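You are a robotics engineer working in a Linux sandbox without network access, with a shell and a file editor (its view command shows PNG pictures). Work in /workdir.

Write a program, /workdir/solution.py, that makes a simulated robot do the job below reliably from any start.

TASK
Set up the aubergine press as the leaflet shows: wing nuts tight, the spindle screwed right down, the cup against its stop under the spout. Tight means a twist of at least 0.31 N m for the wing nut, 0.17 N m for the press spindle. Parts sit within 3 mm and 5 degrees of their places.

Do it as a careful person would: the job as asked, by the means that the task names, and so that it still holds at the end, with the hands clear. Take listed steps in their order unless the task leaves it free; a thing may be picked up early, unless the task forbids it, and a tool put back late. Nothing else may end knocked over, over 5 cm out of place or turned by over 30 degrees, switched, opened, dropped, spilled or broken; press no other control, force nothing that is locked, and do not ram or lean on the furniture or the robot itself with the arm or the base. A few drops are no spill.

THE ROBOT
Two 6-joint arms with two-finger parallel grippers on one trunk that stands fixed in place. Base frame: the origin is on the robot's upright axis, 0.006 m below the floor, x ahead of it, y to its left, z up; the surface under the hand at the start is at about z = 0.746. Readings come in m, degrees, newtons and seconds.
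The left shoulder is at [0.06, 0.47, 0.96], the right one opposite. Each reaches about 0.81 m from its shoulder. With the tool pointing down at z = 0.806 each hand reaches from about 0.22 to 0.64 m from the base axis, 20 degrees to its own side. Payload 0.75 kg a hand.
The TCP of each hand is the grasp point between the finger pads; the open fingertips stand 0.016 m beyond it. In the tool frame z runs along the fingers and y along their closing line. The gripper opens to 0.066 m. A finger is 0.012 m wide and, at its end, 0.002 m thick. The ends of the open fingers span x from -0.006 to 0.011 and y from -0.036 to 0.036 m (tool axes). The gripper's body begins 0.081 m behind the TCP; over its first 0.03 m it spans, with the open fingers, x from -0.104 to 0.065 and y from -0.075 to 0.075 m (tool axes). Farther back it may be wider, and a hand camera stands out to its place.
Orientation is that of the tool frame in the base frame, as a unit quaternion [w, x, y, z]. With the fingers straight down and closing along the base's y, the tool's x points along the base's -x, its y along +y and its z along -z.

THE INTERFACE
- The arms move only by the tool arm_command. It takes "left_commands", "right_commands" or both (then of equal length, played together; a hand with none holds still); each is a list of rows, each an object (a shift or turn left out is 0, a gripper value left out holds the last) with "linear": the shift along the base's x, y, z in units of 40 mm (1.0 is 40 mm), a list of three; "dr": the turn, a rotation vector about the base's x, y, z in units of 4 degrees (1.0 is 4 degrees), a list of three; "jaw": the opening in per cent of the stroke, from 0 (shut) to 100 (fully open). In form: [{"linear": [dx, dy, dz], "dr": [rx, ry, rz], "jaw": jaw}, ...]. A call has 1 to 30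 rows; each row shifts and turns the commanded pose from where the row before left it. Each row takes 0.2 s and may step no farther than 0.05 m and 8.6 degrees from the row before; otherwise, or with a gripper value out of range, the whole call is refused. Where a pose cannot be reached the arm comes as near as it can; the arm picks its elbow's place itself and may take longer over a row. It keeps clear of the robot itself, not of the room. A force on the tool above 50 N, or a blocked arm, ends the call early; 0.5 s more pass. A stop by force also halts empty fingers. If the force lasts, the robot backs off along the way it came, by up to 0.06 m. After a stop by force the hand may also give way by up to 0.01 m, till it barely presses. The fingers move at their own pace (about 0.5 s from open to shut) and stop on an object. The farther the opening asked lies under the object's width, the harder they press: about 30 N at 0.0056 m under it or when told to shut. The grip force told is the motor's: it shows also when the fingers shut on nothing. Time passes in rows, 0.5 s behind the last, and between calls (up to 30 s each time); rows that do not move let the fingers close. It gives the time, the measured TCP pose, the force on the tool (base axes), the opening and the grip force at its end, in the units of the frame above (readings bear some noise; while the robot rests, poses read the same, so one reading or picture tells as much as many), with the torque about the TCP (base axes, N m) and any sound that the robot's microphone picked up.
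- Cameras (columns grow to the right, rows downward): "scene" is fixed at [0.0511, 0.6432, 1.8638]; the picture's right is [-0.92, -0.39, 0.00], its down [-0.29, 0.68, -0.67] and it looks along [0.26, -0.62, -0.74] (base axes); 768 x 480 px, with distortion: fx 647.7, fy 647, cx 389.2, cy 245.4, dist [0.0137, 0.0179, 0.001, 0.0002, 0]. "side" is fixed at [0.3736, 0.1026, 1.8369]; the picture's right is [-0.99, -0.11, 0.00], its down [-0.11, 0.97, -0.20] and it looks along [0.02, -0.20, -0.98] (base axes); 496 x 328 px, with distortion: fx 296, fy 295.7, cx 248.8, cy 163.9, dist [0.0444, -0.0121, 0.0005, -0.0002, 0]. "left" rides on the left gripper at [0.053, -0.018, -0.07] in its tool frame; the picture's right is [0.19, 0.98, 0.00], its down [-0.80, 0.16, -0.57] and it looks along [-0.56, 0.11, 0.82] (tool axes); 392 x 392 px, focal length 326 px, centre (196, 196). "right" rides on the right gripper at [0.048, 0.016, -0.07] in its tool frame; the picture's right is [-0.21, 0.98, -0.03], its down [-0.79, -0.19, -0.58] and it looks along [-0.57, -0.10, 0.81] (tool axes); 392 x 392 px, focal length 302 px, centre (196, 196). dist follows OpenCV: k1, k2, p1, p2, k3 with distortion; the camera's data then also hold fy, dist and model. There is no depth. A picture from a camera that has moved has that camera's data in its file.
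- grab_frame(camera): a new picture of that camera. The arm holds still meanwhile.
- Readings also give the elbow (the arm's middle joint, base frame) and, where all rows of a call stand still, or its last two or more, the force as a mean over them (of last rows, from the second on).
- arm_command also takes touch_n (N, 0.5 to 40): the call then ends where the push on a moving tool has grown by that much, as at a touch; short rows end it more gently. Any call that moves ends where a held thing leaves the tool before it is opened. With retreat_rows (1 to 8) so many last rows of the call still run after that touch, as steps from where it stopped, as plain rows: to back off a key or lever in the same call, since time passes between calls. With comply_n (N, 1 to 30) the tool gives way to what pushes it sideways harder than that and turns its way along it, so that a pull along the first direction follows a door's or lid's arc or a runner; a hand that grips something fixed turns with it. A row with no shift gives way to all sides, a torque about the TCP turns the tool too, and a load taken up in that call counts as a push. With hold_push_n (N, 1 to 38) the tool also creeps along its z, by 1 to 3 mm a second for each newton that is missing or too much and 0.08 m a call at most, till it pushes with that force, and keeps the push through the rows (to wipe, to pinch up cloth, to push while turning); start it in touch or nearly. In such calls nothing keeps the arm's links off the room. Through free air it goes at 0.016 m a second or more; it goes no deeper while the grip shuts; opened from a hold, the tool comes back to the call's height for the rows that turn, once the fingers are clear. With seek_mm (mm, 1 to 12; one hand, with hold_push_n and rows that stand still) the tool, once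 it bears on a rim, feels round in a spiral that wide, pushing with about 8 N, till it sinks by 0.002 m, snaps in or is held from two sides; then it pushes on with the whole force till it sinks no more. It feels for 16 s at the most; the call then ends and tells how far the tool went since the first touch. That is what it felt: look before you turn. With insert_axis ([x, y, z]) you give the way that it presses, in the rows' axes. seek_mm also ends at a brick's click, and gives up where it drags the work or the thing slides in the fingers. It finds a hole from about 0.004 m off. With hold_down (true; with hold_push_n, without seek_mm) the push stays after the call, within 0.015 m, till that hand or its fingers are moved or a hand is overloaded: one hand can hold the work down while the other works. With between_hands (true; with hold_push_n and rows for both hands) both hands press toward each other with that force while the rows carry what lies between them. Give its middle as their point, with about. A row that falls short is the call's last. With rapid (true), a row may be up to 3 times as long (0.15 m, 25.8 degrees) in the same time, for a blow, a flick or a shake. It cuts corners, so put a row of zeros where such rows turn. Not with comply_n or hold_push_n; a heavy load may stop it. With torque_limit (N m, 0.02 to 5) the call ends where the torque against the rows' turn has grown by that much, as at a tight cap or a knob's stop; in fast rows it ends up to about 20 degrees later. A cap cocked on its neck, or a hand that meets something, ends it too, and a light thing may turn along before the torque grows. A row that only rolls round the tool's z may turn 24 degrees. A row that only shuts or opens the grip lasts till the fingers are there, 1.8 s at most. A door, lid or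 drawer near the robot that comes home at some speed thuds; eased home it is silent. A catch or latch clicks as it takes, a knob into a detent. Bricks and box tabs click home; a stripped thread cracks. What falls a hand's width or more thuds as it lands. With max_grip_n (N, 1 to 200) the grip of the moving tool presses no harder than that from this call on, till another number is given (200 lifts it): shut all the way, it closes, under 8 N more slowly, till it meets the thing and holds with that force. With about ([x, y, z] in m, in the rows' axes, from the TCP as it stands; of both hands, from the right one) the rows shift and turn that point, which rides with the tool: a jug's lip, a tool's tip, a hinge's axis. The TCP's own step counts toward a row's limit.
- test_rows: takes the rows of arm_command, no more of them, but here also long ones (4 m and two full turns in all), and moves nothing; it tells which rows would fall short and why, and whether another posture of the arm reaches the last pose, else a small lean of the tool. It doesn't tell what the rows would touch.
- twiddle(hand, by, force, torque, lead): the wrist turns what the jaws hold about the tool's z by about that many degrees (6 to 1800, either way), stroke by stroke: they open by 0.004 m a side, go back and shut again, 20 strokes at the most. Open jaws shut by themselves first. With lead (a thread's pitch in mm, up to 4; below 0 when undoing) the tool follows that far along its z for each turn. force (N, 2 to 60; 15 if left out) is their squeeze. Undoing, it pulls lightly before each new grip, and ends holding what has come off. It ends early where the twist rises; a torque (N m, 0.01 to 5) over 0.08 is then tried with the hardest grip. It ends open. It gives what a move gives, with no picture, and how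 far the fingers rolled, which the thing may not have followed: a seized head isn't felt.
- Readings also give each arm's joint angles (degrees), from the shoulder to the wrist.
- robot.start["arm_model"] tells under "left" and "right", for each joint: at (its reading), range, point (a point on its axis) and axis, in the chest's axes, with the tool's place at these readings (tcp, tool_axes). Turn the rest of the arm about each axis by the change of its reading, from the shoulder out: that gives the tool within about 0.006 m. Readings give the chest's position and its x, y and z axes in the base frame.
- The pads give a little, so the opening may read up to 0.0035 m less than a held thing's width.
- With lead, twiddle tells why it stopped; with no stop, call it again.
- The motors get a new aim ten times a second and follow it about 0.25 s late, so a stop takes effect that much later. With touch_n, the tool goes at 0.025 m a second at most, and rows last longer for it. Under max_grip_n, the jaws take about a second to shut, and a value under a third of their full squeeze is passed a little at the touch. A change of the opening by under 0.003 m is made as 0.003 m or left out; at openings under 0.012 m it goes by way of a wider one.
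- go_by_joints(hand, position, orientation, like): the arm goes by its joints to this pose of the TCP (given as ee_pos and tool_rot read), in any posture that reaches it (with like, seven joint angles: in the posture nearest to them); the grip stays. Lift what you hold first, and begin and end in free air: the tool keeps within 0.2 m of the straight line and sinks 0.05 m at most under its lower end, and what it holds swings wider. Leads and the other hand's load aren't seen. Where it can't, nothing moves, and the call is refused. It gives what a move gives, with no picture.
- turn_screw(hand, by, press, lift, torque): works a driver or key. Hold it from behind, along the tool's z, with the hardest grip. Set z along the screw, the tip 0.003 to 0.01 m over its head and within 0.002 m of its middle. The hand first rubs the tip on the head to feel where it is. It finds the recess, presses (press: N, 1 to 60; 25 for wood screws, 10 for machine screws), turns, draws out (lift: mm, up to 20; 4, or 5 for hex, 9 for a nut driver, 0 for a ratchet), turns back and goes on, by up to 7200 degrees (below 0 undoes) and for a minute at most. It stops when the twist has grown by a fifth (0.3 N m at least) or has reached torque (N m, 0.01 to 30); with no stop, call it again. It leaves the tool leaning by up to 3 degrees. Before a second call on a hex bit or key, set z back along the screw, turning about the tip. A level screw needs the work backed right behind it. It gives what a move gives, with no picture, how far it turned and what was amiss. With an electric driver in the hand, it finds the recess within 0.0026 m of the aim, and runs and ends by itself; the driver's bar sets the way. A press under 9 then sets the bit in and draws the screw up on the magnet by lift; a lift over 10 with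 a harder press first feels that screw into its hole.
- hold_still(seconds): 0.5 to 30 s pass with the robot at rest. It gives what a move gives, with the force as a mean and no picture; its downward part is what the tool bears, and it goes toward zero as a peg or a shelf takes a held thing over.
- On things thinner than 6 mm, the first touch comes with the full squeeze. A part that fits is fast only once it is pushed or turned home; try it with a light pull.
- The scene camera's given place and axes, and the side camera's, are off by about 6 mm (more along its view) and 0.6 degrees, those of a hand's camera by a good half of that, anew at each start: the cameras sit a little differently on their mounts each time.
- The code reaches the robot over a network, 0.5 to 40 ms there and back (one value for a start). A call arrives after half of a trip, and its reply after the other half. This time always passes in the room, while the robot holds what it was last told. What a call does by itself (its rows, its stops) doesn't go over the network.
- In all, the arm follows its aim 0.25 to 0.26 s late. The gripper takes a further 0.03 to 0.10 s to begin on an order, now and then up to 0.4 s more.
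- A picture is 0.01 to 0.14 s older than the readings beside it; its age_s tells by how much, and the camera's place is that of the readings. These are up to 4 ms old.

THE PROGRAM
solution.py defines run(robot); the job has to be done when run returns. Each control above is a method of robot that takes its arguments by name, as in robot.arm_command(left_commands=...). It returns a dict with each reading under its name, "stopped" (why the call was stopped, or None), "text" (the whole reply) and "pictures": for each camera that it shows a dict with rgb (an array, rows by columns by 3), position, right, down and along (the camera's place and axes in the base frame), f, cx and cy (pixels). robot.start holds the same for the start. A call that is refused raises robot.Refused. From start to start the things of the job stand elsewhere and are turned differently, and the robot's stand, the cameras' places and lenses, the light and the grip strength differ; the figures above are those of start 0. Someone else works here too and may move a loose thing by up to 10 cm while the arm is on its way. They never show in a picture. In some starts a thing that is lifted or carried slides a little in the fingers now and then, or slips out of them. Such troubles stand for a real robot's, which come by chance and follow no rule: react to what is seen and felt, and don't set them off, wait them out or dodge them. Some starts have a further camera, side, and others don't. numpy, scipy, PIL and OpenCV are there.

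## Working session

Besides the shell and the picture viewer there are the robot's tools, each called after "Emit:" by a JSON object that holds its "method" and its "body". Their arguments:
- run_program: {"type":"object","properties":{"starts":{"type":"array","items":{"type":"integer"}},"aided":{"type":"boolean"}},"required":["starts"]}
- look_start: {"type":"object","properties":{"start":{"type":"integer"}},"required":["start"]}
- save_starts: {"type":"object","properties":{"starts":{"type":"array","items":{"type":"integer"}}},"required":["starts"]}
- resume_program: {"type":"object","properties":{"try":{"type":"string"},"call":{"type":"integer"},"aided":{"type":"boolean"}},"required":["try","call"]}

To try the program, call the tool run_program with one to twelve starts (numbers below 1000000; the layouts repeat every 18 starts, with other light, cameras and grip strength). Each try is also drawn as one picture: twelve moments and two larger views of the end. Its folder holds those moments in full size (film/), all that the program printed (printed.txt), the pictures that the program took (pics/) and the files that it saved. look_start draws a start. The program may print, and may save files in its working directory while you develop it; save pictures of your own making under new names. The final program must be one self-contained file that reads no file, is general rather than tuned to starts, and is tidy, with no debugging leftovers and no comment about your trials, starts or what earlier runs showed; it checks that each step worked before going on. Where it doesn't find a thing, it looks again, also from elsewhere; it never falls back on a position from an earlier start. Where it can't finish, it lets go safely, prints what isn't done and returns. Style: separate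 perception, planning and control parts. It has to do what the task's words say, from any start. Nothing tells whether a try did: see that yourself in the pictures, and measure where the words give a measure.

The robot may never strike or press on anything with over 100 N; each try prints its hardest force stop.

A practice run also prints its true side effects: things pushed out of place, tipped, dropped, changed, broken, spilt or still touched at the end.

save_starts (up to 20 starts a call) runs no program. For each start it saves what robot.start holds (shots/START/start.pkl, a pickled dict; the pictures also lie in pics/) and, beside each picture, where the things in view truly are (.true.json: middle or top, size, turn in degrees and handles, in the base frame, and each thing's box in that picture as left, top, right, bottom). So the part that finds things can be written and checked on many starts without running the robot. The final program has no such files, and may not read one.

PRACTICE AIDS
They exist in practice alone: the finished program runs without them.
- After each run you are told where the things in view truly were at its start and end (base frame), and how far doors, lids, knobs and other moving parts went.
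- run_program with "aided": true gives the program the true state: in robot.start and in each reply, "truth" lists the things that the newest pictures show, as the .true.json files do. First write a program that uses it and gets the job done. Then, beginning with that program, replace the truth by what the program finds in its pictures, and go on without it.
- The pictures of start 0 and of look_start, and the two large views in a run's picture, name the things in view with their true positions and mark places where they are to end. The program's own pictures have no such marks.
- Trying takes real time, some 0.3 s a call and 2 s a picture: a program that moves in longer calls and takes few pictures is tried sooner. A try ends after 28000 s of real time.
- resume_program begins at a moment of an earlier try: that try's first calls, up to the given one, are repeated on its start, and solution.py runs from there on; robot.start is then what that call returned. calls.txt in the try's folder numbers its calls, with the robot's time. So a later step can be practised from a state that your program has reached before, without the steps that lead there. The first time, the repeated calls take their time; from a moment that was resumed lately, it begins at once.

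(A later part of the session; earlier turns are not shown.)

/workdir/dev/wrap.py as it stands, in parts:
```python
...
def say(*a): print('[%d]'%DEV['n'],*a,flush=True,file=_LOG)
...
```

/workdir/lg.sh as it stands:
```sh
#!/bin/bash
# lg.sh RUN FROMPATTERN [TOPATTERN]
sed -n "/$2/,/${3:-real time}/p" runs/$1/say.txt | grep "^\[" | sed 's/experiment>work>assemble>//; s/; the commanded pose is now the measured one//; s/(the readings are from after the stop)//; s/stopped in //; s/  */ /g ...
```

```bash
cd /workdir && ./lg.sh 022_start28 "===== second nut" "does not get tight" | grep -v "fit#" | grep -v "   sweep" | cut -c1-220 | head -150
```

```text
[814] ===== second nut clock 1344
[814] LEG second nut left 0.23 relay lean 15 cant 0 ((0, 0, 8.5), 0)
[826] opening 16.0 for 16.8
[827] load 2.4 [0.428, 0.325, 0.775] yaw -103.0 tilt 0 z [0.764, 0.786]
[851] left 0.2 [0.288, 0.037, 0.748] yaw -80.0 tilt 2 z [0.737, 0.76]
[856] LEG second nut right 0.40 lean 34 cant 0 ((0, 0, 8.5), 0)
[871] opening 16.0 for 16.8
[872] load 1.3 [0.286, 0.036, 0.775] yaw -80.0 tilt 1 z [0.764, 0.786]
[895] left -2.1 [0.575, -0.09, 0.931] yaw -142.0 tilt 0 z [0.92, 0.942]
[897] engage -35 risen 0.3 [0.575, -0.09, 0.931] yaw -177.0 tilt 0 z [0.92, 0.942] 0.016
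[908] CHECK second nut [ 0.62 0.57 -0.99] tilt 0.4 [0.575, -0.09, 0.931] yaw -177.0 tilt 0 z [0.92, 0.941]
[908] STANCE right [39. 36.44] 36
[911] STROKE False 184 [576.62 -88.69 919.68] 2 [0.575, -0.09, 0.931] yaw -177.0 tilt 0 z [0.92, 0.941]
[915] sweep 164 drag 1.0 [17.34 13.84] yaw -177.0 5
[916] sweep 157 drag 1.0 [15.86 13.02] yaw 173.0 8
[917] sweep 146 drag 2.0 [15.29 13.05] yaw 160.0 10
[918] sweep 122 drag 2.6 [18.82 13.89] yaw 141.0 8
[919] sweep 105 drag 2.4 [17.31 13.67] yaw 122.0 10
[920] sweep 80 drag 2.6 [17.46 16.77] yaw 97.0 t 6
[921] sweep 59 drag 2.2 [16.87 13.15] yaw 77.0 t 6
[922] sweep 38 drag 2.1 [17.94 14.71] yaw 58.0 t 8
[923] sweep 27 drag 2.0 [17.93 14.58] yaw 49.0 t 6
[927] STROKE False 231 [575.67 -89.17 919.75] 49 [0.575, -0.09, 0.93] yaw 49.0 tilt 0 z [0.92, 0.941]
[931] sweep 207 drag 1.0 [18.07 11.25] yaw 40.0 t 10
[932] sweep 188 drag 1.0 [16.9 15.28] yaw 28.0 t 18
[933] sweep 178 drag 1.1 [16.47 14.59] yaw 17.0 t 10
[934] sweep 169 drag 1.8 [16.19 14.39] yaw 8.0 ti 10
[935] sweep 150 drag 2.7 [17.56 15.34] yaw -11.0 6
[936] sweep 122 drag 2.7 [18.49 16.27] yaw -36.0 5
[937] sweep 101 drag 2.2 [16.79 16.4 ] yaw -58.0 6
[938] sweep 84 drag 2.1 [17.04 13.05] yaw -76.0 13
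[939] sweep 67 drag 2.3 [17.21 15.1 ] yaw -93.0 13
[940] sweep 43 drag 2.5 [17.34 15.06] yaw -115.0 6
[941] sweep 29 drag 2.2 [17.27 13.46] yaw -130.0 12
[945] STROKE False 231 [575.17 -89.33 919.67] 49 [0.575, -0.09, 0.93] yaw -131.0 tilt 0 z [0.919, 0.94]
[949] sweep 201 drag 1.0 [16.35 16.46] yaw -142.0 24
[950] sweep 189 drag 1.0 [16.82 16.06] yaw -151.0 7
[951] sweep 177 drag 1.6 [16.24 15.16] yaw -162.0 8
[952] sweep 165 drag 2.2 [15.74 15. ] yaw -176.0 7
[953] sweep 141 drag 2.8 [16.76 14.95] yaw 161.0 5
[954] sweep 115 drag 2.5 [18.27 16.06] yaw 138.0 6
[955] sweep 92 drag 2.0 [17.89 16.75] yaw 114.0 6
[956] sweep 71 drag 1.8 [17.25 17.08] yaw 95.0 t 7
[957] sweep 49 drag 1.7 [17.08 16.94] yaw 73.0 t 9
[958] sweep 32 drag 1.6 [18.08 15.23] yaw 56.0 t 6
[962] STROKE False 236 [574.84 -89.45 919.28] 55 [0.575, -0.09, 0.929] yaw 55.0 tilt 0 z [0.918, 0.94]
[966] sweep 213 drag 1.0 [16.51 13.43] yaw 44.0 t 12
[967] sweep 196 drag 1.0 [16.66 14.48] yaw 33.0 t 14
[968] sweep 184 drag 1.2 [16.91 14.32] yaw 24.0 t 5
[969] sweep 168 drag 1.8 [17.06 14.44] yaw 9.0 ti 5
[970] sweep 148 drag 2.1 [18.97 12.19] yaw -9.0 t 18
[971] sweep 129 drag 2.1 [17.15 14.88] yaw -29.0 8
[972] sweep 111 drag 2.2 [16.91 14.97] yaw -46.0 9
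[973] sweep 90 drag 2.4 [16.34 18.28] yaw -60.0 14
[974] sweep 68 drag 2.2 [16.1 18.34] yaw -80.0 12
[975] sweep 45 drag 2.1 [16.3 18.45] yaw -105.0 8
[976] sweep 24 drag 1.9 [17.92 18.97] yaw -129.0 8
[980] STROKE False 233 [574.74 -89.41 918.8 ] 51 [0.575, -0.09, 0.929] yaw -129.0 tilt 0 z [0.918, 0.939]
[984] sweep 213 drag 1.0 [17.85 11.77] yaw -135.0 13
[985] sweep 196 drag 1.0 [17.56 12.31] yaw -147.0 12
[986] sweep 180 drag 1.2 [16.17 12.76] yaw -161.0 4
[987] sweep 167 drag 1.5 [17.26 12.39] yaw -172.0 5
[988] sweep 150 drag 2.0 [17.08 14.08] yaw 170.0 3
[989] sweep 123 drag 2.2 [16.5 18.2] yaw 149.0 8
[990] sweep 104 drag 1.8 [16.12 18.24] yaw 133.0 11
[991] sweep 85 drag 1.8 [16.47 18.45] yaw 116.0 14
[992] sweep 58 drag 1.9 [17.03 18.57] yaw 89.0 t 6
[993] sweep 38 drag 1.3 [17.43 17.91] yaw 67.0 t 9
[997] STROKE False 247 [574.64 -89.76 918.45] 66 [0.575, -0.09, 0.928] yaw 66.0 tilt 0 z [0.917, 0.939]
[1004] sweep 226 drag 1.0 [18.32 10.54] yaw 54.0 t 10
[1005] sweep 208 drag 1.0 [16.53 13.53] yaw 43.0 t 19
[1006] sweep 196 drag 1.1 [16.27 13.86] yaw 33.0 t 19
[1007] sweep 177 drag 1.7 [16.32 13.71] yaw 19.0 t 4
[1008] sweep 164 drag 1.8 [17.57 13.47] yaw 6.0 ti 3
[1009] sweep 143 drag 2.4 [16.89 13.81] yaw -15.0 8
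[1010] sweep 121 drag 2.2 [18.04 13.66] yaw -35.0 7
[1011] sweep 100 drag 2.1 [17.48 12.9 ] yaw -55.0 5
[1012] sweep 77 drag 2.0 [17.81 13.16] yaw -79.0 5
[1013] sweep 56 drag 1.8 [17.85 12.42] yaw -101.0 5
[1014] sweep 40 drag 1.7 [17.42 11.83] yaw -116.0 8
[1015] sweep 31 drag 2.1 [17.51 13.25] yaw -126.0 6
[1019] STROKE False 235 [574.72 -89.65 917.87] 53 [0.575, -0.09, 0.927] yaw -127.0 tilt 0 z [0.917, 0.938]
[1023] sweep 215 drag 1.0 [16.35 12.88] yaw -135.0 16
[1024] sweep 197 drag 1.0 [16.59 13.59] yaw -146.0 12
[1025] sweep 184 drag 1.2 [16.67 13.16] yaw -156.0 6
[1026] sweep 170 drag 1.7 [16.72 13.22] yaw -168.0 4
[1027] sweep 153 drag 2.2 [17.42 14.09] yaw 175.0 6
[1028] sweep 130 drag 2.3 [16.09 16.84] yaw 153.0 9
[1029] sweep 113 drag 2.1 [15.58 17.14] yaw 139.0 19
[1030] sweep 88 drag 2.4 [15.12 17.37] yaw 118.0 8
[1031] sweep 67 drag 2.0 [15.65 17.59] yaw 98.0 t 11
[1032] sweep 44 drag 1.9 [16.75 17.83] yaw 74.0 t 14
[1033] sweep 29 drag 1.7 [17.57 14.2 ] yaw 53.0 t 9
[1037] STROKE False 233 [574.25 -89.72 916.96] 51 [0.575, -0.09, 0.927] yaw 52.0 tilt 0 z [0.916, 0.938]
[1041] sweep 210 drag 1.0 [17. 12.08] yaw 41.0 t 15
[1042] sweep 195 drag 1.0 [17.13 13.06] yaw 32.0 t 17
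[1043] sweep 180 drag 1.3 [16.29 13.41] yaw 19.0 t 8
[1044] sweep 164 drag 1.7 [17.23 13.39] yaw 6.0 ti 3
[1045] sweep 140 drag 2.0 [17.12 16.06] yaw -17.0 5
[1046] sweep 121 drag 1.7 [18.26 13.8 ] yaw -34.0 10
[1047] sweep 101 drag 1.8 [16.19 17.42] yaw -51.0 13
[1048] sweep 77 drag 1.8 [16.36 18.27] yaw -71.0 7
[1049] sweep 58 drag 1.5 [16.85 18.21] yaw -88.0 17
[1050] sweep 40 drag 1.6 [17.21 17.96] yaw -110.0 13
[1051] sweep 26 drag 1.7 [17.92 15.49] yaw -128.0 7
[1055] STROKE False 233 [574.32 -89.46 916.59] 51 [0.575, -0.09, 0.926] yaw -129.0 tilt 0 z [0.915, 0.937]
[1059] sweep 210 drag 1.0 [17.61 11.02] yaw -138.0 10
[1060] sweep 199 drag 1.0 [17.16 12.14] yaw -146.0 13
[1061] sweep 174 drag 1.7 [17.72 12.35] yaw -165.0 9
[1062] sweep 159 drag 1.3 [16.59 14.26] yaw 179.0 11
[1063] sweep 140 drag 1.7 [14.54 17.64] yaw 163.0 8
[1064] sweep 128 drag 1.7 [14.3 17.51] yaw 153.0 15
[1065] sweep 105 drag 2.3 [13.78 18.08] yaw 135.0 5
[1066] sweep 79 drag 2.1 [14.38 18.3 ] yaw 116.0 10
[1067] sweep 56 drag 1.7 [15.45 18.29] yaw 92.0 t 17
[1068] sweep 36 drag 1.4 [16.78 18.34] yaw 68.0 t 19
[1072] STROKE False 248 [574.49 -89.79 915.93] 67 [0.575, -0.09, 0.926] yaw 67.0 tilt 0 z [0.915, 0.936]
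[1077] sweep 239 drag 1.0 [17.68 13.71] yaw 59.0 t 9
[1078] sweep 213 drag 1.8 [17.23 11.82] yaw 44.0 t 9
[1079] sweep 190 drag 1.3 [15.55 15.18] yaw 29.0 t 19
[1080] sweep 180 drag 1.1 [17.03 14.63] yaw 22.0 t 4
[1081] sweep 165 drag 1.8 [16.09 13.22] yaw 5.0 ti 23
[1082] sweep 150 drag 2.2 [17.13 12.7 ] yaw -8.0 t 14
[1083] sweep 127 drag 2.6 [16.43 12.28] yaw -30.0 16
[1084] sweep 110 drag 2.4 [16.03 9.76] yaw -47.0 20
[1085] sweep 90 drag 2.6 [16.56 14.8 ] yaw -65.0 14
[1086] sweep 59 drag 2.6 [16.72 17.24] yaw -92.0 19
[1087] sweep 34 drag 1.8 [17.93 11.29] yaw -122.0 9
[1091] STROKE False 239 [574.72 -89.5 915.39] 57 [0.575, -0.09, 0.925] yaw -123.0 tilt 0 z [0.914, 0.936]
[1095] sweep 220 drag 1.0 [17.37 13.05] yaw -131.0 14
[1096] sweep 208 drag 1.2 [16.45 13.64] yaw -139.0 18
[1097] sweep 189 drag 1.8 [15.97 14.42] yaw -153.0 20
[1098] sweep 177 drag 1.9 [15.81 14.42] yaw -163.0 5
[1099] sweep 158 drag 2.5 [16.87 14.46] yaw 178.0 5
[1100] sweep 138 drag 2.6 [17.34 13.98] yaw 159.0 10
[1101] sweep 122 drag 2.6 [17.32 11.65] yaw 144.0 18
[1102] sweep 98 drag 2.8 [16.49 14.56] yaw 122.0 9
[1103] sweep 70 drag 2.5 [17.09 18.08] yaw 101.0 7
[1104] sweep 50 drag 2.0 [17.17 17.82] yaw 78.0 t 11
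[1105] sweep 31 drag 1.9 [17.79 13.71] yaw 55.0 t 12
[1109] STROKE False 236 [574.38 -89.56 914.8 ] 55 [0.575, -0.09, 0.924] yaw 55.0 tilt 0 z [0.914, 0.935]
[1113] sweep 218 drag 1.0 [17.58 10.78] yaw 47.0 t 8
[1114] sweep 199 drag 1.2 [17.49 11.7 ] yaw 35.0 t 8
[1115] sweep 190 drag 1.2 [16.97 11.92] yaw 27.0 t 14
[1116] sweep 171 drag 2.1 [16.64 12.24] yaw 12.0 t 5
[1117] sweep 157 drag 2.1 [17.13 12.97] yaw -2.0 t 12
[1118] sweep 132 drag 2.6 [15.59 17.04] yaw -25.0 7
[1119] sweep 115 drag 2.2 [14.94 16.93] yaw -41.0 9
[1120] sweep 91 drag 2.4 [14.68 17.68] yaw -59.0 7
[1121] sweep 65 drag 2.1 [14.91 18.04] yaw -80.0 11
```

```bash
cd /workdir && ./lg.sh 022_start28 "^\[1160\]" "does not get tight" | grep -v "fit#" | cut -c1-150 | head -130
```

```text
(no output)
```

```bash
cd /workdir && cat > rg.sh <<'EOF'
#!/bin/bash
# rg.sh RUN FROMCALL TOCALL : log lines of a range of calls
awk -v a=$2 -v b=$3 '/^\[[0-9]+\]/{n=substr($1,2,length($1)-2)+0; if(n>=a&&n<=b)print}' runs/$1/say.txt | sed 's/experiment>work>assemble>//; s/; the commanded pose is now the measured one//; s/(the readings are from after the stop)//; s/stopped in //; s/  */ /g'
EOF
chmod +x rg.sh; ./rg.sh 022_start28 1140 1330 | grep -v "fit#" | cut -c1-150
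```

```text
[1143] STROKE True 154 [574.6 -89.46 913.73] 156 [0.575, -0.09, 0.924] yaw 155.0 tilt 0 z [0.913, 0.934]
[1147] sweep 130 drag 1.0 [19.37 12.75] yaw 155.0 10
[1148] sweep 133 drag 1.0 [13. 12.93] yaw 155.0 10
[1149] sweep 133 drag 2.7 [13. 12.83] yaw 155.0 12
[1150] sweep 132 drag 4.2 [12.55 12.85] yaw 155.0 7
[1151] press 9 N: 129 r 17.0 z 13.3 yaw 155.0 [18. -4. -6.] [ 1.01 -0.07 -0.62 0.71 -0.17 -0.24]
[1152] press 15 N: 128 r 17.2 z 14.0 yaw 155.0 [28. -5. -7.] [ 1.63 -0.02 -0.96 0.59 -0.86 0.15]
[1153] press 21 N: 122 r 17.4 z 15.1 yaw 151.0 [20. 2. -2.] [ 2.04 -0.06 -1.23 1.03 -1.19 -0.07]
[1154] press 26 N: 88 r 38.5 z 30.2 yaw 148.0 [10. -2. -3.] [ 0.05 0.17 -0.45 0.51 -0.43 -0.34]
[1158] STROKE True 148 [575.05 -89.4 913.69] 147 [0.575, -0.09, 0.924] yaw 148.0 tilt 0 z [0.913, 0.934]
[1162] sweep 127 drag 1.0 [18.9 13.39] yaw 148.0 7
[1163] sweep 129 drag 1.0 [11.9 11.02] yaw 148.0 11
[1164] sweep 130 drag 2.7 [11.31 10.5 ] yaw 148.0 6
[1165] sweep 129 drag 4.2 [11.33 10.38] yaw 147.0 9
[1166] press 9 N: 121 r 21.2 z 11.0 yaw 147.0 [15. -4. -6.] [ 0.58 -0.07 -1.03 0.04 0.06 0.25]
[1167] press 15 N: 121 r 18.9 z 14.8 yaw 147.0 [35. -5. -7.] [ 0.87 0.18 -1.21 0.36 -1.1 0.03]
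[1168] press 21 N: 87 r 31.8 z 31.3 yaw 147.0 [-2. 1. -1.] [ 0.01 0.18 -0. 0.19 -0.22 -0.22]
[1172] STROKE True 148 [575.29 -89.41 913.76] 147 [0.575, -0.09, 0.924] yaw 147.0 tilt 0 z [0.913, 0.934]
[1176] sweep 133 drag 1.0 [18.04 12.12] yaw 147.0 11
[1177] sweep 126 drag 1.2 [14.25 13.09] yaw 147.0 9
[1178] sweep 129 drag 2.2 [10.97 11.13] yaw 147.0 12
[1179] sweep 130 drag 3.9 [10.48 10.62] yaw 147.0 7
[1180] sweep 119 drag 5.5 [10.96 17.75] yaw 147.0 7
[1181] sweep 85 drag 6.1 [ 7.2 17.7] yaw 147.0 21
[1182] sweep 31 drag 5.1 [ 9.35 15.83] yaw 147.0 21
[1186] STROKE False 148 [575.33 -89.3 913.46] 146 [0.575, -0.09, 0.924] yaw 147.0 tilt 0 z [0.913, 0.934]
[1190] sweep 125 drag 1.0 [17.54 13.87] yaw 147.0 6
[1191] sweep 130 drag 1.0 [11.32 10.79] yaw 147.0 13
[1192] sweep 133 drag 2.9 [10.07 9.69] yaw 147.0 8
[1193] sweep 124 drag 4.6 [10.25 15.6 ] yaw 147.0 14
[1194] sweep 107 drag 5.5 [11.02 20.87] yaw 147.0 10
[1195] sweep 63 drag 5.7 [ 6.46 17.51] yaw 147.0 8
[1196] sweep 17 drag 3.9 [14.54 17.73] yaw 147.0 5
[1200] STROKE False 148 [575.42 -89.21 913.5 ] 147 [0.575, -0.09, 0.924] yaw 147.0 tilt 0 z [0.913, 0.934]
[1204] sweep 126 drag 1.0 [17.37 16.02] yaw 147.0 5
[1205] sweep 128 drag 1.0 [12.34 11.4 ] yaw 147.0 13
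[1206] sweep 132 drag 2.7 [11.7 11.4] yaw 147.0 5
[1207] sweep 132 drag 4.5 [11.7 11.4] yaw 147.0 5
[1211] STROKE True 147 [575.25 -89.2 913.52] 147 [0.575, -0.09, 0.924] yaw 147.0 tilt 0 z [0.913, 0.934]
[1215] sweep 132 drag 1.0 [17.83 11.22] yaw 147.0 15
[1216] sweep 126 drag 1.3 [14.52 11.45] yaw 147.0 11
[1217] sweep 134 drag 2.3 [10.24 11. ] yaw 147.0 12
[1218] sweep 117 drag 4.4 [10.88 19.18] yaw 147.0 8
[1219] sweep 91 drag 4.6 [ 7.44 18.75] yaw 147.0 10
[1220] sweep 43 drag 4.2 [ 8.7 18.23] yaw 147.0 13
[1221] sweep 10 drag 2.1 [15.64 17.27] yaw 147.0 6
[1225] STROKE False 148 [575.45 -89.26 913.51] 146 [0.575, -0.09, 0.924] yaw 147.0 tilt 0 z [0.913, 0.934]
[1229] sweep 128 drag 1.0 [16.97 16.18] yaw 147.0 5
[1230] sweep 127 drag 1.0 [13.79 11.66] yaw 147.0 11
[1231] sweep 127 drag 2.4 [13.68 11.34] yaw 147.0 4
[1232] sweep 128 drag 3.9 [12.85 10.89] yaw 147.0 4
[1236] STROKE True 147 [575.5 -89.42 913.37] 146 [0.575, -0.09, 0.924] yaw 147.0 tilt 0 z [0.913, 0.934]
[1240] sweep 129 drag 1.0 [16.4 13.59] yaw 147.0 6
[1241] sweep 128 drag 1.0 [12.31 11.45] yaw 147.0 10
[1242] sweep 124 drag 2.4 [ 9.13 13.17] yaw 147.0 4
[1243] sweep 120 drag 3.6 [ 8.76 13.74] yaw 147.0 5
[1244] press 9 N: 114 r 12.5 z 20.0 yaw 147.0 [15. 1. -5.] [ 0.77 0.21 -0.36 0.65 0.07 -0.34]
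[1248] STROKE True 147 [575.65 -89.34 913.15] 146 [0.575, -0.09, 0.924] yaw 147.0 tilt 0 z [0.913, 0.934]
[1252] sweep 128 drag 1.0 [16.56 16.29] yaw 147.0 5
[1253] sweep 129 drag 1.0 [12.35 11.17] yaw 147.0 13
[1254] sweep 131 drag 2.6 [11.72 11.09] yaw 147.0 5
[1255] sweep 131 drag 4.2 [11.61 11.09] yaw 147.0 14
[1256] press 9 N: 122 r 21.2 z 9.9 yaw 147.0 [15. -3. -6.] [ 0.59 0.01 -1.52 0.16 0.81 -0.09]
[1257] press 15 N: 122 r 19.3 z 15.3 yaw 147.0 [28. -4. -4.] [ 0.85 0.29 -1.32 0.53 -1.04 0.02]
[1258] press 21 N: 121 r 19.3 z 15.4 yaw 146.0 [27. -2. -2.] [ 1.23 0.18 -1.51 0.66 -1.78 0.03]
[1259] press 26 N: 120 r 19.0 z 15.7 yaw 146.0 [36. -3. -3.] [ 1.55 0.07 -1.6 0.44 -2.35 0.38]
[1260] press 30 N: 116 r 18.3 z 17.2 yaw 143.0 [41. -2. -2.] [ 1.77 0.09 -1.9 0.28 -2.31 0.65]
[1261] STOPPED row 3 (right hand): the force on the tool passed its limit at 50 N tighten>screw_nut>press_home>press
[1266] STROKE True 142 [575.6 -89.27 913.32] 140 [0.575, -0.09, 0.924] yaw 140.0 tilt 0 z [0.913, 0.934]
[1270] sweep 122 drag 1.0 [16.68 12.86] yaw 140.0 6
[1271] sweep 125 drag 1.0 [11.98 7.83] yaw 140.0 16
[1272] sweep 127 drag 2.7 [10.45 9.58] yaw 140.0 12
[1273] sweep 128 drag 4.4 [10.17 10.12] yaw 140.0 7
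[1274] press 9 N: 118 r 18.8 z 14.5 yaw 140.0 [14. -3. -5.] [ 0.69 -0.05 -0.61 -0.46 0. 0.61]
[1275] press 15 N: 96 r 21.4 z 25.7 yaw 140.0 [15. -0. -3.] [ 0.28 0.35 -0.39 -0.37 -0.18 0.57]
[1279] STROKE True 142 [575.78 -89.06 913.28] 139 [0.575, -0.09, 0.924] yaw 140.0 tilt 0 z [0.913, 0.934]
[1283] sweep 122 drag 1.0 [16.67 13.67] yaw 140.0 5
[1284] sweep 125 drag 1.1 [11.98 9.98] yaw 140.0 12
[1285] sweep 126 drag 2.8 [11.3 9.66] yaw 140.0 3
[1286] sweep 127 drag 4.4 [11.26 9.56] yaw 140.0 8
[1287] press 9 N: 120 r 19.9 z 9.8 yaw 140.0 [15. -2. -6.] [ 0.47 -0.19 -1.16 0.25 0.43 -0.21]
[1288] press 15 N: 118 r 17.7 z 13.4 yaw 140.0 [33. -3. -6.] [ 0.68 0.03 -1.31 0.38 -0.71 -0.07]
[1289] press 21 N: 118 r 17.2 z 14.3 yaw 140.0 [41. -2. -6.] [ 0.9 -0.02 -1.46 0.34 -1.57 0.05]
[1290] press 26 N: 117 r 16.0 z 15.2 yaw 140.0 [48. -1. -6.] [ 1.15 -0.09 -1.52 0.26 -2.14 0.35]
[1291] STOPPED row 3 (right hand): the force on the tool passed its limit at 50 N tighten>screw_nut>press_home>press
[1296] STROKE True 141 [575.79 -89.24 913.36] 139 [0.575, -0.09, 0.924] yaw 140.0 tilt 0 z [0.913, 0.934]
[1300] sweep 123 drag 1.0 [15.7 16.49] yaw 140.0 6
[1301] sweep 122 drag 1.0 [13.49 9.78] yaw 140.0 12
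[1302] sweep 127 drag 2.4 [10.42 10.27] yaw 140.0 5
[1303] sweep 111 drag 4.4 [10.16 15.97] yaw 140.0 16
[1304] sweep 93 drag 4.6 [ 9. 16.75] yaw 140.0 18
[1305] sweep 63 drag 4.8 [ 8.46 16.24] yaw 140.0 15
[1306] sweep 49 drag 4.0 [ 9.27 15.72] yaw 140.0 29
[1307] sweep -12 drag 4.5 [15.94 14.74] yaw 140.0 8
[1311] STROKE False 141 [575.89 -89.26 913.21] 139 [0.575, -0.09, 0.924] yaw 140.0 tilt 0 z [0.913, 0.934]
[1315] sweep 119 drag 1.0 [17.47 14.27] yaw 140.0 4
[1316] sweep 124 drag 1.0 [12.2 9.84] yaw 140.0 15
[1317] sweep 125 drag 2.8 [10.94 9.98] yaw 140.0 13
[1318] sweep 105 drag 4.4 [10.79 18.6 ] yaw 139.0 15
[1319] sweep 99 drag 4.4 [10.48 18.43] yaw 139.0 24
[1320] sweep 97 drag 5.5 [10.45 18.35] yaw 139.0 32
[1321] sweep 66 drag 6.9 [ 8.58 17.42] yaw 139.0 12
[1322] sweep 55 drag 6.0 [ 9.36 16.89] yaw 139.0 31
[1323] sweep -22 drag 6.6 [15.5 16.4] yaw 139.0 10
[1327] STROKE False 140 [575.86 -89.13 913.19] 139 [0.575, -0.09, 0.924] yaw 139.0 tilt 0 z [0.913, 0.934]
```

```bash
cd /workdir && ls runs/022_start28 | head; cat runs/022_start28/printed.txt | tail -30 | cut -c1-400; grep -n "nut" src/b_shapes.py; sed -n '/^def nut/,/^$/p' src/b_shapes.py
```

```text
calls.txt
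film
film.png
log.pkl
pics
printed.txt
say.txt
solution.py
DONE
179:    "nut": [Tube(9, 0, 11, 5.2), wing(-1), wing(1)],
```

```bash
cd /workdir && for r in 022_start21 022_start22 022_start24 022_start26 022_start35; do echo "## $r"; grep "STANCE\|   press \|STROKE True\|TIGHT" runs/$r/say.txt | sed 's/  */ /g' | awk '/STROKE/{printf("\n%s %s %s %s | ",$1,$3,$4,$(NF-6))} /STANCE/{printf("\n%s",$0)} / press /{printf("%s:%s r%s z%s y%s; ",$3,$5,$7,$9,$11)} /TIGHT/{printf("\nTIGHT")}' | cut -c1-260; echo; done
```

```text
## 022_start21

[587] STANCE left [ 51. -42.18] -42
[838] True 153 yaw | 9:134 r12.7 z15.6 y-105.0; 
[851] True 153 yaw | 9:130 r13.6 z17.5 y-105.0; 
[863] True 152 yaw | 9:126 r19.8 z9.3 y-107.0; 15:120 r20.5 z12.1 y-110.0; 21:115 r19.6 z15.6 y-115.0; 26:91 r30.5 z30.6 y-116.0; 
[878] True 145 yaw | 
[910] True 144 yaw | 
[991] True 140 yaw | 9:115 r20.4 z11.4 y-122.0; 15:115 r17.8 z13.9 y-123.0; 21:115 r16.5 z14.6 y-123.0; 26:113 r16.0 z15.6 y-123.0; 30:111 r14.9 z16.0 y-123.0; 30:111 r14.8 z16.1 y-124.0; 
TIGHT
[1112] STANCE right [24. 31.68] 32
[1356] True 144 yaw | 9:128 r16.5 z16.4 y-44.0; 15:123 r17.6 z17.7 y-44.0; 21:88 r28.4 z29.3 y-45.0; 
[1370] True 143 yaw | 9:126 r17.1 z13.8 y-45.0; 15:126 r17.2 z14.8 y-45.0; 21:125 r17.3 z14.9 y-45.0; 26:121 r17.0 z15.4 y-47.0; 
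[1387] True 140 yaw | 9:122 r19.4 z15.2 y-48.0; 15:122 r19.2 z15.5 y-49.0; 21:121 r18.9 z16.1 y-49.0; 26:120 r18.7 z16.2 y-49.0; 30:117 r18.6 z16.6 y-52.0; 
[1405] True 136 yaw | 9:120 r19.0 z15.5 y-53.0; 15:118 r20.2 z16.2 y-53.0; 21:118 r19.3 z16.9 y-53.0; 26:117 r19.2 z17.1 y-53.0; 
[1422] True 136 yaw | 9:120 r18.4 z13.9 y-54.0; 15:118 r19.0 z16.1 y-54.0; 21:116 r19.5 z16.3 y-54.0; 26:117 r18.4 z16.8 y-54.0; 
[1439] True 134 yaw | 9:119 r18.8 z13.9 y-55.0; 15:117 r19.4 z15.2 y-55.0; 21:115 r20.2 z16.4 y-55.0; 26:115 r20.0 z16.7 y-56.0; 30:115 r18.5 z16.9 y-56.0; 30:114 r20.0 z16.9 y-57.0; 
TIGHT
[1512] STANCE right [39. 38.04] 38
TIGHT

## 022_start22

[663] STANCE right [54. 40.78] 41
[889] True 215 yaw | 9:193 r19.3 z13.4 y-118.0; 15:191 r19.3 z13.2 y-119.0; 21:190 r19.4 z13.2 y-120.0; 26:185 r19.2 z13.4 y-124.0; 30:185 r19.2 z13.5 y-124.0; 30:185 r19.2 z13.4 y-124.0; 
TIGHT
[1007] STANCE right [24. 29.12] 29
[1195] True 125 yaw | 9:81 r12.7 z25.9 y108.0; 
[1208] True 124 yaw | 9:101 r19.8 z18.4 y107.0; 
[1221] True 123 yaw | 9:68 r11.2 z26.4 y105.0; 
[1235] True 123 yaw | 9:70 r11.2 z26.3 y104.0; 
[1249] True 122 yaw | 9:66 r10.9 z26.4 y104.0; 
[1262] True 122 yaw | 9:97 r23.6 z10.5 y103.0; 
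[1274] True 121 yaw | 9:96 r23.5 z10.0 y102.0; 
[1287] True 121 yaw | 9:96 r23.5 z10.4 y102.0; 
[1300] True 120 yaw | 9:95 r23.2 z10.6 y101.0; 
[1313] True 120 yaw | 9:95 r23.3 z11.3 y101.0; 
[1325] True 120 yaw | 9:78 r16.0 z23.4 y100.0; 
[1338] True 119 yaw | 9:94 r23.2 z10.2 y100.0; 
[1351] True 119 yaw | 9:94 r23.1 z10.1 y99.0; 
[1364] True 118 yaw | 9:93 r23.4 z11.8 y99.0; 
[1376] True 118 yaw | 9:94 r23.1 z10.6 y99.0; 
[1388] True 118 yaw | 9:93 r23.1 z10.4 y98.0; 
[1401] True 118 yaw | 9:53 r9.3 z26.0 y98.0; 
[1414] True 117 yaw | 9:93 r23.1 z11.8 y97.0; 
[1427] True 117 yaw | 9:96 r20.5 z14.8 y97.0; 15:95 r20.4 z14.9 y97.0; 21:95 r20.2 z15.0 y97.0; 26:94 r20.1 z15.3 y96.0; 30:93 r20.1 z15.3 y96.0; 30:93 r20.2 z15.4 y96.0; 
TIGHT
[1499] STANCE right [42. 35.55] 36
TIGHT

## 022_start24

[397] STANCE left [ 36. -38.38] -38
[669] True 175 yaw | 9:153 r16.6 z11.5 y109.0; 15:150 r17.7 z11.9 y106.0; 21:147 r18.1 z11.9 y105.0; 26:146 r18.2 z12.0 y104.0; 30:143 r18.1 z12.3 y102.0; 30:143 r18.0 z12.2 y102.0; 
TIGHT
[793] STANCE right [33. 36.31] 36
[1058] True 184 yaw | 9:167 r16.8 z13.0 y-163.0; 15:163 r16.3 z13.3 y-166.0; 21:161 r16.1 z13.4 y-167.0; 26:159 r16.2 z13.5 y-169.0; 30:159 r16.3 z13.6 y-169.0; 30:159 r16.3 z13.6 y-169.0; 
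TIGHT
[1134] STANCE right [51. 42.58] 43
TIGHT

## 022_start26

[460] STANCE left [ 45. -42.01] -42
[723] True 186 yaw | 9:166 r15.6 z9.6 y120.0; 15:157 r16.2 z8.2 y115.0; 21:156 r16.2 z8.2 y115.0; 26:155 r16.2 z8.2 y114.0; 
[740] True 180 yaw | 9:160 r16.6 z12.0 y113.0; 15:155 r16.9 z11.7 y113.0; 21:155 r16.8 z11.8 y113.0; 26:154 r16.8 z11.8 y113.0; 30:153 r16.7 z11.8 y112.0; 30:153 r16.7 z11.8 y112.0; 
TIGHT
[852] STANCE right [24. 33.15] 33
[1105] True 191 yaw | 9:179 r17.5 z13.3 y-157.0; 15:176 r17.6 z13.5 y-159.0; 21:175 r17.9 z13.8 y-161.0; 26:173 r18.0 z13.9 y-163.0; 30:173 r18.2 z13.9 y-163.0; 30:173 r18.2 z13.9 y-164.0; 
TIGHT
[1172] STANCE right [39. 39.15] 39
TIGHT

## 022_start35

[411] STANCE left [ 42. -37.86] -38
[653] True 118 yaw | 9:68 r13.9 z24.0 y-149.0; 
[666] True 117 yaw | 9:70 r19.7 z26.1 y-149.0; 
[680] True 117 yaw | 9:76 r21.9 z24.3 y-149.0; 
[693] True 117 yaw | 9:71 r21.4 z26.5 y-149.0; 
[707] True 117 yaw | 9:-12 r8.4 z24.8 y-150.0; 
[721] True 117 yaw | 9:-3 r8.3 z24.5 y-150.0; 
[735] True 116 yaw | 9:-16 r10.5 z27.0 y-150.0; 
[749] True 116 yaw | 9:-8 r7.8 z25.0 y-151.0; 
[763] True 116 yaw | 9:-7 r8.9 z25.4 y-151.0; 
[777] True 116 yaw | 9:-20 r11.3 z27.1 y-151.0; 
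[791] True 115 yaw | 9:86 r23.2 z13.6 y-152.0; 
[804] True 115 yaw | 9:87 r22.5 z16.4 y-153.0; 15:87 r22.5 z16.3 y-153.0; 21:86 r22.4 z16.2 y-153.0; 26:86 r22.3 z16.1 y-153.0; 30:84 r22.5 z15.8 y-153.0; 30:84 r22.6 z15.8 y-154.0; 
TIGHT
[918] STANCE right [33. 35.84] 36
[1149] True 102 yaw | 9:-19 r14.5 z29.6 y83.0; 
[1162] True 102 yaw | 9:-7 r11.2 z26.7 y83.0; 
[1175] True 102 yaw | 9:-23 r16.5 z29.5 y83.0; 
[1188] True 102 yaw | 9:-2 r12.0 z26.5 y83.0; 
[1201] True 102 yaw | 9:-22 r14.5 z28.5 y82.0; 
[1216] True 101 yaw | 9:-17 r14.4 z28.6 y82.0; 
[1229] True 101 yaw | 9:-13 r13.1 z27.2 y82.0; 
[1242] True 101 yaw | 9:-16 r13.0 z26.0 y82.0; 
[1255] True 101 yaw | 9:13 r12.2 z24.7 y82.0; 
[1268] True 101 yaw | 9:-22 r15.6 z26.1 y82.0; 
[1281] True 101 yaw | 9:-10 r12.6 z25.2 y82.0; 
[1293] True 101 yaw | 9:-22 r16.5 z28.9 y82.0; 
[1307] True 101 yaw | 9:-17 r16.2 z29.4 y82.0; 
[1321] True 101 yaw | 9:-13 r12.8 z24.6 y81.0; 
[1333] True 101 yaw | 9:-23 r15.7 z27.4 y81.0; 
[1347] True 101 yaw | 9:-24 r17.2 z29.0 y81.0; 
[1362] True 100 yaw | 9:-15 r14.6 z25.3 y81.0; 
[1375] True 100 yaw | 9:-29 r17.6 z28.1 y81.0; 
[1390] True 100 yaw | 9:-21 r16.0 z28.0 y81.0; 
[1403] True 100 yaw | 9:-23 r18.0 z28.9 y81.0; 
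[1418] True 100 yaw | 9:-8 r12.9 z24.1 y81.0; 
[1430] True 100 yaw | 9:-12 r13.7 z25.8 y81.0; 
[1443] True 100 yaw | 9:-12 r12.7 z28.5 y80.0; 
[1455] True 100 yaw | 9:76 r21.8 z11.7 y80.0; 15:78 r19.9 z12.4 y80.0; 21:78 r19.8 z12.3 y80.0; 26:77 r19.6 z12.4 y80.0; 30:76 r19.6 z12.4 y79.0; 30:76 r19.6 z12.5 y79.0; 
TIGHT
[1526] STANCE right [51. 41.87] 42
TIGHT
```

```bash
cd /workdir && cat src/b_shapes.py
```

```text
# ======================================================================================
# Shapes (in millimetres, at scale 1; the scale is measured at each start)
# ======================================================================================

def spaced(length):
    """Fractions at which an edge of this length is sampled."""
    count = int(min(max(1.5 * abs(length) ** 0.6, 2), 60))
    return (np.arange(count) + 0.5) / count


class Tube:
    """An upright cylinder. It may have a bore, have six lobes, or be a sector (middle, half width in degrees)."""

    def __init__(self, radius, low, high, bore=0.0, at=(0.0, 0.0), sector=(0, 180), lobes=0.0):
        self.radius, self.low, self.high, self.bore, self.lobes = radius, low, high, bore, lobes
        self.at = np.array([*at, 0.0])
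        self.middle, self.half = np.radians(sector)
        points, tangents = [], []
        for r, z in itertools.product((radius, bore) if bore else (radius,), (low, high)):
            a = self.middle + self.half * (2 * spaced(2 * self.half * r) - 1)
            outward = np.column_stack([np.cos(a), np.sin(a), 0 * a])
            points.append(self.at + (r + lobes * np.cos(6 * a))[:, None] * outward + z * UP)
            tangents.append(unit(r * np.cross(UP, outward) - 6 * lobes * np.sin(6 * a)[:, None] * outward))
        self.points, self.tangents = np.vstack(points), np.vstack(tangents)
        self.heights = np.outer(low + (high - low) * spaced(high - low), UP)

    def outline(self, eye):
        e = eye - self.at
        graze = math.acos(min(1.0, self.radius / max(math.hypot(e[0], e[1]), 1e-6)))
        flanks = [self.at + self.radius * along(a) + self.heights for a in (bearing(e) - graze, bearing(e) + graze)
                  if abs(wrap(a - self.middle)) <= self.half and not self.lobes]
        return (np.vstack([self.points] + flanks),
                np.vstack([self.tangents, np.tile(UP, (len(flanks) * len(self.heights), 1))]))

    def hides(self, eye, points):
        p, d = points - self.at, eye - points
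        a, b = d[:, 0] ** 2 + d[:, 1] ** 2 + 1e-9, p[:, 0] * d[:, 0] + p[:, 1] * d[:, 1]
        nearest = p[:, 0] ** 2 + p[:, 1] ** 2 - b * b / a
        planes = (np.array([[self.low + SKIN], [self.high - SKIN]]) - p[:, 2]) / (d[:, 2] + 1e-9)
        chord = np.sqrt(np.maximum((self.radius - SKIN) ** 2 - nearest, 0) / a)
        enter = np.maximum(np.maximum(planes.min(0), -b / a - chord), 0)
        leave = np.minimum(np.minimum(planes.max(0), -b / a + chord), 1)
        hidden = enter < leave
        if self.bore:
            walls = [self.distance(points + t[:, None] * d) < -SKIN / 2 for t in (enter, leave)]
            hidden &= walls[0] | walls[1]
        return hidden

    def distance(self, points):
        p = points - self.at
        r = np.hypot(p[..., 0], p[..., 1])
        aside = np.maximum(r - self.radius, self.bore - r) if self.bore else r - self.radius - self.lobes
        if self.half < 3:
            aside = np.maximum(aside, r * (abs(wrap(np.arctan2(p[..., 1], p[..., 0]) - self.middle)) - self.half))
        beyond = np.maximum(self.low - p[..., 2], p[..., 2] - self.high)
        return np.where((aside > 0) & (beyond > 0), np.hypot(aside, beyond), np.maximum(aside, beyond))


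class Hull:
    """The convex body that some corners span."""

    def __init__(self, corners):
        corners = np.array(corners, float)
        hull = ConvexHull(corners)
        self.planes = np.unique(hull.equations.round(5), axis=0)
        points, tangents, faces = [], [], []
        for i, neighbours in enumerate(hull.neighbors):
            for j in neighbours:
                if i < j and hull.equations[i, :3] @ hull.equations[j, :3] < 0.999:
                    a, b = corners[np.intersect1d(hull.simplices[i], hull.simplices[j])]
                    for share in spaced(norm(b - a)):
                        points.append(a + share * (b - a))
                        tangents.append(unit(b - a))
                        faces.append(hull.equations[[i, j]])
        self.points, self.tangents, self.faces = np.array(points), np.array(tangents), np.array(faces)
        self.sharp = (self.faces[:, 0, :3] * self.faces[:, 1, :3]).sum(1) < 0.6

    def outline(self, eye):
        facing = self.faces @ [*eye, 1.0] > 0
        drawn = self.sharp | (facing[:, 0] != facing[:, 1])
        return self.points[drawn], self.tangents[drawn]

    def hides(self, eye, points):
        gap = points @ self.planes[:, :3].T + self.planes[:, 3] + SKIN
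        rate = (eye - points) @ self.planes[:, :3].T + 1e-9
        enter = np.where(rate < 0, -gap / rate, 0).max(1, initial=0)
        return enter < np.where(rate > 0, -gap / rate, 1).min(1, initial=1)

    def distance(self, points):
        return (points @ self.planes[:, :3].T + self.planes[:, 3]).max(-1)


def box(xs, ys, zs):
    return Hull(list(itertools.product(xs, ys, zs)))


def cone(*rings):
    return Hull([1.004 * radius * along(a * DEG) + z * UP for radius, z in rings for a in range(0, 360, 12)])


class Thing:
    """A body made of tubes and hulls, at a pose and a scale."""

    def __init__(self, kind, pose, scale=1.0, solids=None):
        self.kind, self.pose, self.scale = kind, pose, scale
        self.solids = SHAPES[kind] if solids is None else solids

    def at(self, pose, scale=None):
        return Thing(self.kind, pose, scale or self.scale, self.solids)

    def point(self, x, y, z):
        return self.pose @ (np.array([x, y, z]) * self.scale * MM)

    def own(self, points):
        return self.pose.local(points) / (self.scale * MM)

    def outline(self, eye):
        """Points and tangents of the edges that an eye at this place sees."""
        e = self.own(eye)
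        points, tangents = map(np.vstack, zip(*(s.outline(e) for s in self.solids)))
        for solid in self.solids:
            seen = ~solid.hides(e, points)
            points, tangents = points[seen], tangents[seen]
        return self.pose @ (points * self.scale * MM), tangents @ self.pose.r.T

    def hides(self, eye, points):
        e, p = self.own(eye), self.own(points)
        return np.any([s.hides(e, p) for s in self.solids], axis=0)

    def distance(self, points):
        p = self.own(points)
        return np.min([s.distance(p) for s in self.solids], axis=0) * self.scale * MM

    def bounds_distance(self, points):
        """A quick figure that the distance is not under."""
        corners, p = np.vstack([s.points for s in self.solids]), self.own(points)
        return (np.maximum(corners.min(0) - p, p - corners.max(0)).max(-1) - 2) * self.scale * MM

    def surface(self):
        """Points on the thing's edges and on its upright faces."""
        layers = [s.points for s in self.solids]
        layers += [level(s.points[::3]) + h for s in self.solids if isinstance(s, Tube) for h in s.heights[1::3]]
        return self.pose @ (np.vstack(layers) * self.scale * MM)


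def press_shape():
    solids = [box((-141.4, 80.4), (-116.1, 116.1), (0, PLATE_TOP)), cone((45, PLATE_TOP), (43, 22), (26, 27)),
              Tube(25.8, 22, 68), cone((68.6, 67.5), (72.6, 86)), Tube(69.6, 85, 86),
              box((-92.9, -69), (-10.4, 10.4), (67.4, 70.5)),
              Tube(31.2, PLATE_TOP, 21.3, 26.7, at=(CUP_PLACE, 0), sector=(0, 90))]
    for s in (-1, 1):
        solids += [Tube(3.7, PLATE_TOP, ROD_TOP, at=(0, s * ROD_OFFSET)),
                   box((-92.9, -70), (s * 10.4, s * 13.0), (67.4, 81.7))]
    return solids


def wing(side):
    profile = ((6.5, 3), (12, 3), (23, 14.5), (21.8, 20), (19, 22.4), (15.5, 22.4), (12.5, 20.5), (6.5, 11))
    return Hull([(side * x, y, z) for x, z in profile for y in (-2.2, 2.2)])


def finger_shape(side, sections):
    return Hull([(x, side * y, z) for z, xs, ys in sections for x in xs for y in ys])


SKIN = 0.15
JAW_STROKE = 0.066
PLATE_TOP, DISH_FLOOR, ROD_TOP, ROD_OFFSET, CUP_PLACE = 15.0, 71.3, 195.4, 91.3, -105.3
TUBE_LENGTH, BAR_TOP, BOSS_TOP = 158.0, 14.1, 18.2
SHAPES = {
    "press": press_shape(),
    "basket": [Tube(48.3, 0, 81, 46.4), Tube(44, 0, 56.4)],
    "plunger": [Tube(43.7, 0, 13), Tube(15.1, 13, 45.7)],
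    "tube": [Tube(10.05, 0, TUBE_LENGTH, 5.9)],
    "crossbar": [box((-109.3, 109.3), (-17.1, 17.1), (0, BAR_TOP)), Tube(14.3, BAR_TOP, BOSS_TOP, 7.6)]
    + [Tube(5.9, BAR_TOP - 1, BAR_TOP, at=(s * ROD_OFFSET, 0)) for s in (-1, 1)],
    "nut": [Tube(9, 0, 11, 5.2), wing(-1), wing(1)],
    "spindle": [Tube(5.8, 0, 70.5), Tube(11.7, 70.5, 78.3), Tube(24.4, 78.3, 94.8, lobes=2.1)],
    "cup": [cone((24.3, 0), (28.6, 40.7)), Tube(25.1, 39.7, 40.7)],
    "block": [box((-101, 101), (-30.4, 30.4), (0, 32.5))],
    "leaflet": [Hull([(x, y, z) for x, z in ((-97, 0), (97, 0), (50, 268)) for y in (-212, 212)])],
    "gripper": [box((-19, 21), (-76, 76), (-106, -77)), box((-32, 28), (-28, 28), (-215, -106)),
                box((-107, -32), (-23, 23), (-146, -89))],
    "link": [Tube(33, -25, 325)],
    "trunk": [box((-300, 183), (-620, 620), (0, 838))] + [Tube(85, 835, 1000, at=(60, s * 470)) for s in (-1, 1)],
}
FINGER_SECTIONS = ((16, (-2, 8.5), (0, 1.5)), (-35, (-13, 19), (3.5, 22)), (-55, (-24, 31), (5.5, 26)),
                   (-80, (-17, 24), (6, 26)))
FINGERS = {s: [finger_shape(s, FINGER_SECTIONS[:2]), finger_shape(s, FINGER_SECTIONS[1:])] for s in (-1, 1)}
```

```bash
cd /workdir && ./rg.sh 022_start35 1120 1180 | grep -v "fit#" | cut -c1-150; ./rg.sh 022_start22 1170 1225 | grep -v "fit#" | cut -c1-150
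```

```text
[1120] sweep 130 drag 2.2 [18.29 15.3 ] yaw -33.0 5
[1121] sweep 109 drag 1.6 [17.27 13.92] yaw -52.0 8
[1122] sweep 91 drag 1.6 [17.42 12.96] yaw -70.0 11
[1123] sweep 73 drag 1.6 [16.78 11.95] yaw -89.0 12
[1124] sweep 58 drag 1.8 [17.65 10.93] yaw -102.0 15
[1125] sweep 37 drag 2.2 [16.03 14.37] yaw -121.0 14
[1129] STROKE False 239 [ 565.19 -104.72 920.33] 57 [0.566, -0.105, 0.931] yaw -122.0 tilt 0 z [0.919, 0.942]
[1133] sweep 219 drag 1.0 [17.17 12.81] yaw -134.0 14
[1134] sweep 204 drag 1.0 [16.08 13.69] yaw -146.0 21
[1135] sweep 185 drag 1.4 [15.48 13.35] yaw -160.0 6
[1136] sweep 171 drag 1.5 [15.65 13.16] yaw -174.0 4
[1137] sweep 155 drag 1.9 [17.3 13.04] yaw 173.0 4
[1138] sweep 131 drag 2.2 [17.45 15.86] yaw 148.0 6
[1139] sweep 113 drag 1.9 [16.86 13.41] yaw 131.0 12
[1140] sweep 94 drag 2.1 [17.32 12.9 ] yaw 113.0 14
[1141] sweep 74 drag 2.1 [17.53 14.21] yaw 93.0 t 7
[1142] sweep 64 drag 2.1 [20.12 13.18] yaw 87.0 t 9
[1143] sweep 60 drag 2.9 [21.3 13.12] yaw 85.0 t 10
[1144] sweep 60 drag 4.1 [21.41 13.07] yaw 85.0 t 16
[1145] sweep 59 drag 5.6 [21.29 12.96] yaw 84.0 t 13
[1149] STROKE True 102 [ 565.37 -104.25 919.8 ] 84 [0.566, -0.105, 0.93] yaw 84.0 tilt 0 z [0.919, 0.941]
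[1153] sweep 89 drag 1.0 [16.92 11.61] yaw 84.0 t 16
[1154] sweep 78 drag 1.4 [19.69 13.68] yaw 84.0 t 9
[1155] sweep 77 drag 2.1 [22.5 12.51] yaw 83.0 t 15
[1156] sweep 72 drag 3.4 [23.62 12.8 ] yaw 83.0 t 11
[1157] sweep 72 drag 4.6 [23.64 12.8 ] yaw 83.0 t 9
[1158] press 9 N: -19 r 14.5 z 29.6 yaw 83.0 t [14. 18. -4.] [ 0.01 1.36 -0.39 -0.22 0.2 0.28]
[1162] STROKE True 102 [ 565.63 -103.93 919.7 ] 84 [0.566, -0.105, 0.93] yaw 83.0 tilt 0 z [0.919, 0.941]
[1166] sweep 89 drag 1.0 [15.98 11.25] yaw 83.0 t 20
[1167] sweep 78 drag 1.3 [21.21 12.38] yaw 83.0 t 7
[1168] sweep 77 drag 2.0 [21.46 12.21] yaw 83.0 t 18
[1169] sweep 77 drag 3.4 [21.45 12.17] yaw 83.0 t 8
[1170] sweep 77 drag 4.9 [21.56 12.15] yaw 83.0 t 11
[1171] press 9 N: -7 r 11.2 z 26.7 yaw 83.0 t [13. 16. -4.] [-0.08 1.2 -0.62 -0.22 0.29 -0. ]
[1175] STROKE True 102 [ 565.86 -103.97 919.62] 84 [0.566, -0.105, 0.93] yaw 83.0 tilt 0 z [0.919, 0.941]
[1179] sweep 83 drag 1.0 [17.67 14.1 ] yaw 83.0 t 6
[1180] sweep 73 drag 1.0 [23.3 14.54] yaw 83.0 t 8
[1170] sweep 100 drag 1.4 [18.16 12.52] yaw -70.0 11
[1171] sweep 81 drag 1.3 [17.49 11.94] yaw -89.0 8
[1172] sweep 61 drag 1.4 [17.37 13.02] yaw -107.0 8
[1173] sweep 41 drag 1.3 [16.74 12.22] yaw -127.0 8
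[1174] sweep 22 drag 1.3 [17.45 14.25] yaw -143.0 12
[1178] STROKE False 225 [ 561.56 -190.71 929.26] 36 [0.563, -0.192, 0.94] yaw -143.0 tilt 0 z [0.929, 0.952]
[1182] sweep 201 drag 1.0 [16.42 13.96] yaw -153.0 13
[1183] sweep 179 drag 1.0 [17.11 13.41] yaw -172.0 3
[1184] sweep 160 drag 1.0 [16.5 13.96] yaw 169.0 10
[1185] sweep 143 drag 1.1 [16.62 14.02] yaw 151.0 6
[1186] sweep 122 drag 1.3 [17.64 14.43] yaw 131.0 5
[1187] sweep 105 drag 1.2 [18.55 13.55] yaw 118.0 8
[1188] sweep 98 drag 1.5 [18.89 9.14] yaw 113.0 12
[1189] sweep 95 drag 2.5 [20.4 8.37] yaw 111.0 7
[1190] sweep 94 drag 3.7 [19.36 8.09] yaw 109.0 6
[1191] sweep 93 drag 5.1 [19.38 8.11] yaw 109.0 5
[1195] STROKE True 125 [ 561.73 -190.14 928.77] 109 [0.563, -0.192, 0.94] yaw 109.0 tilt 0 z [0.929, 0.951]
[1199] sweep 108 drag 1.0 [17.33 12.51] yaw 109.0 8
[1200] sweep 103 drag 1.0 [19.66 10.01] yaw 109.0 11
[1201] sweep 101 drag 2.1 [20.38 8.41] yaw 108.0 10
[1202] sweep 100 drag 3.5 [21.04 9.47] yaw 108.0 8
[1203] sweep 100 drag 4.9 [19.89 8.08] yaw 108.0 9
[1204] press 9 N: 81 r 12.7 z 25.9 yaw 108.0 [21. 6. -6.] [-0.12 1.04 -0.36 -0.08 0.03 -0.12]
[1208] STROKE True 124 [ 561.94 -190.2 928.85] 108 [0.563, -0.192, 0.94] yaw 108.0 tilt 0 z [0.929, 0.951]
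[1212] sweep 109 drag 1.0 [17.33 9.64] yaw 108.0 20
[1213] sweep 101 drag 1.4 [21.78 10.02] yaw 108.0 7
[1214] sweep 100 drag 2.3 [21.99 10.02] yaw 107.0 12
[1215] sweep 99 drag 3.7 [22.64 8.62] yaw 107.0 9
[1216] sweep 98 drag 5.1 [22.59 9.76] yaw 107.0 9
[1217] press 9 N: 101 r 19.8 z 18.4 yaw 107.0 [31. 7. -6.] [-0.74 1.01 -1.36 -0.88 -0.16 0.18]
[1221] STROKE True 123 [ 562.23 -189.98 928.78] 107 [0.563, -0.192, 0.94] yaw 107.0 tilt 0 z [0.929, 0.951]
[1225] sweep 104 drag 1.0 [19.08 12.1 ] yaw 107.0 8
```

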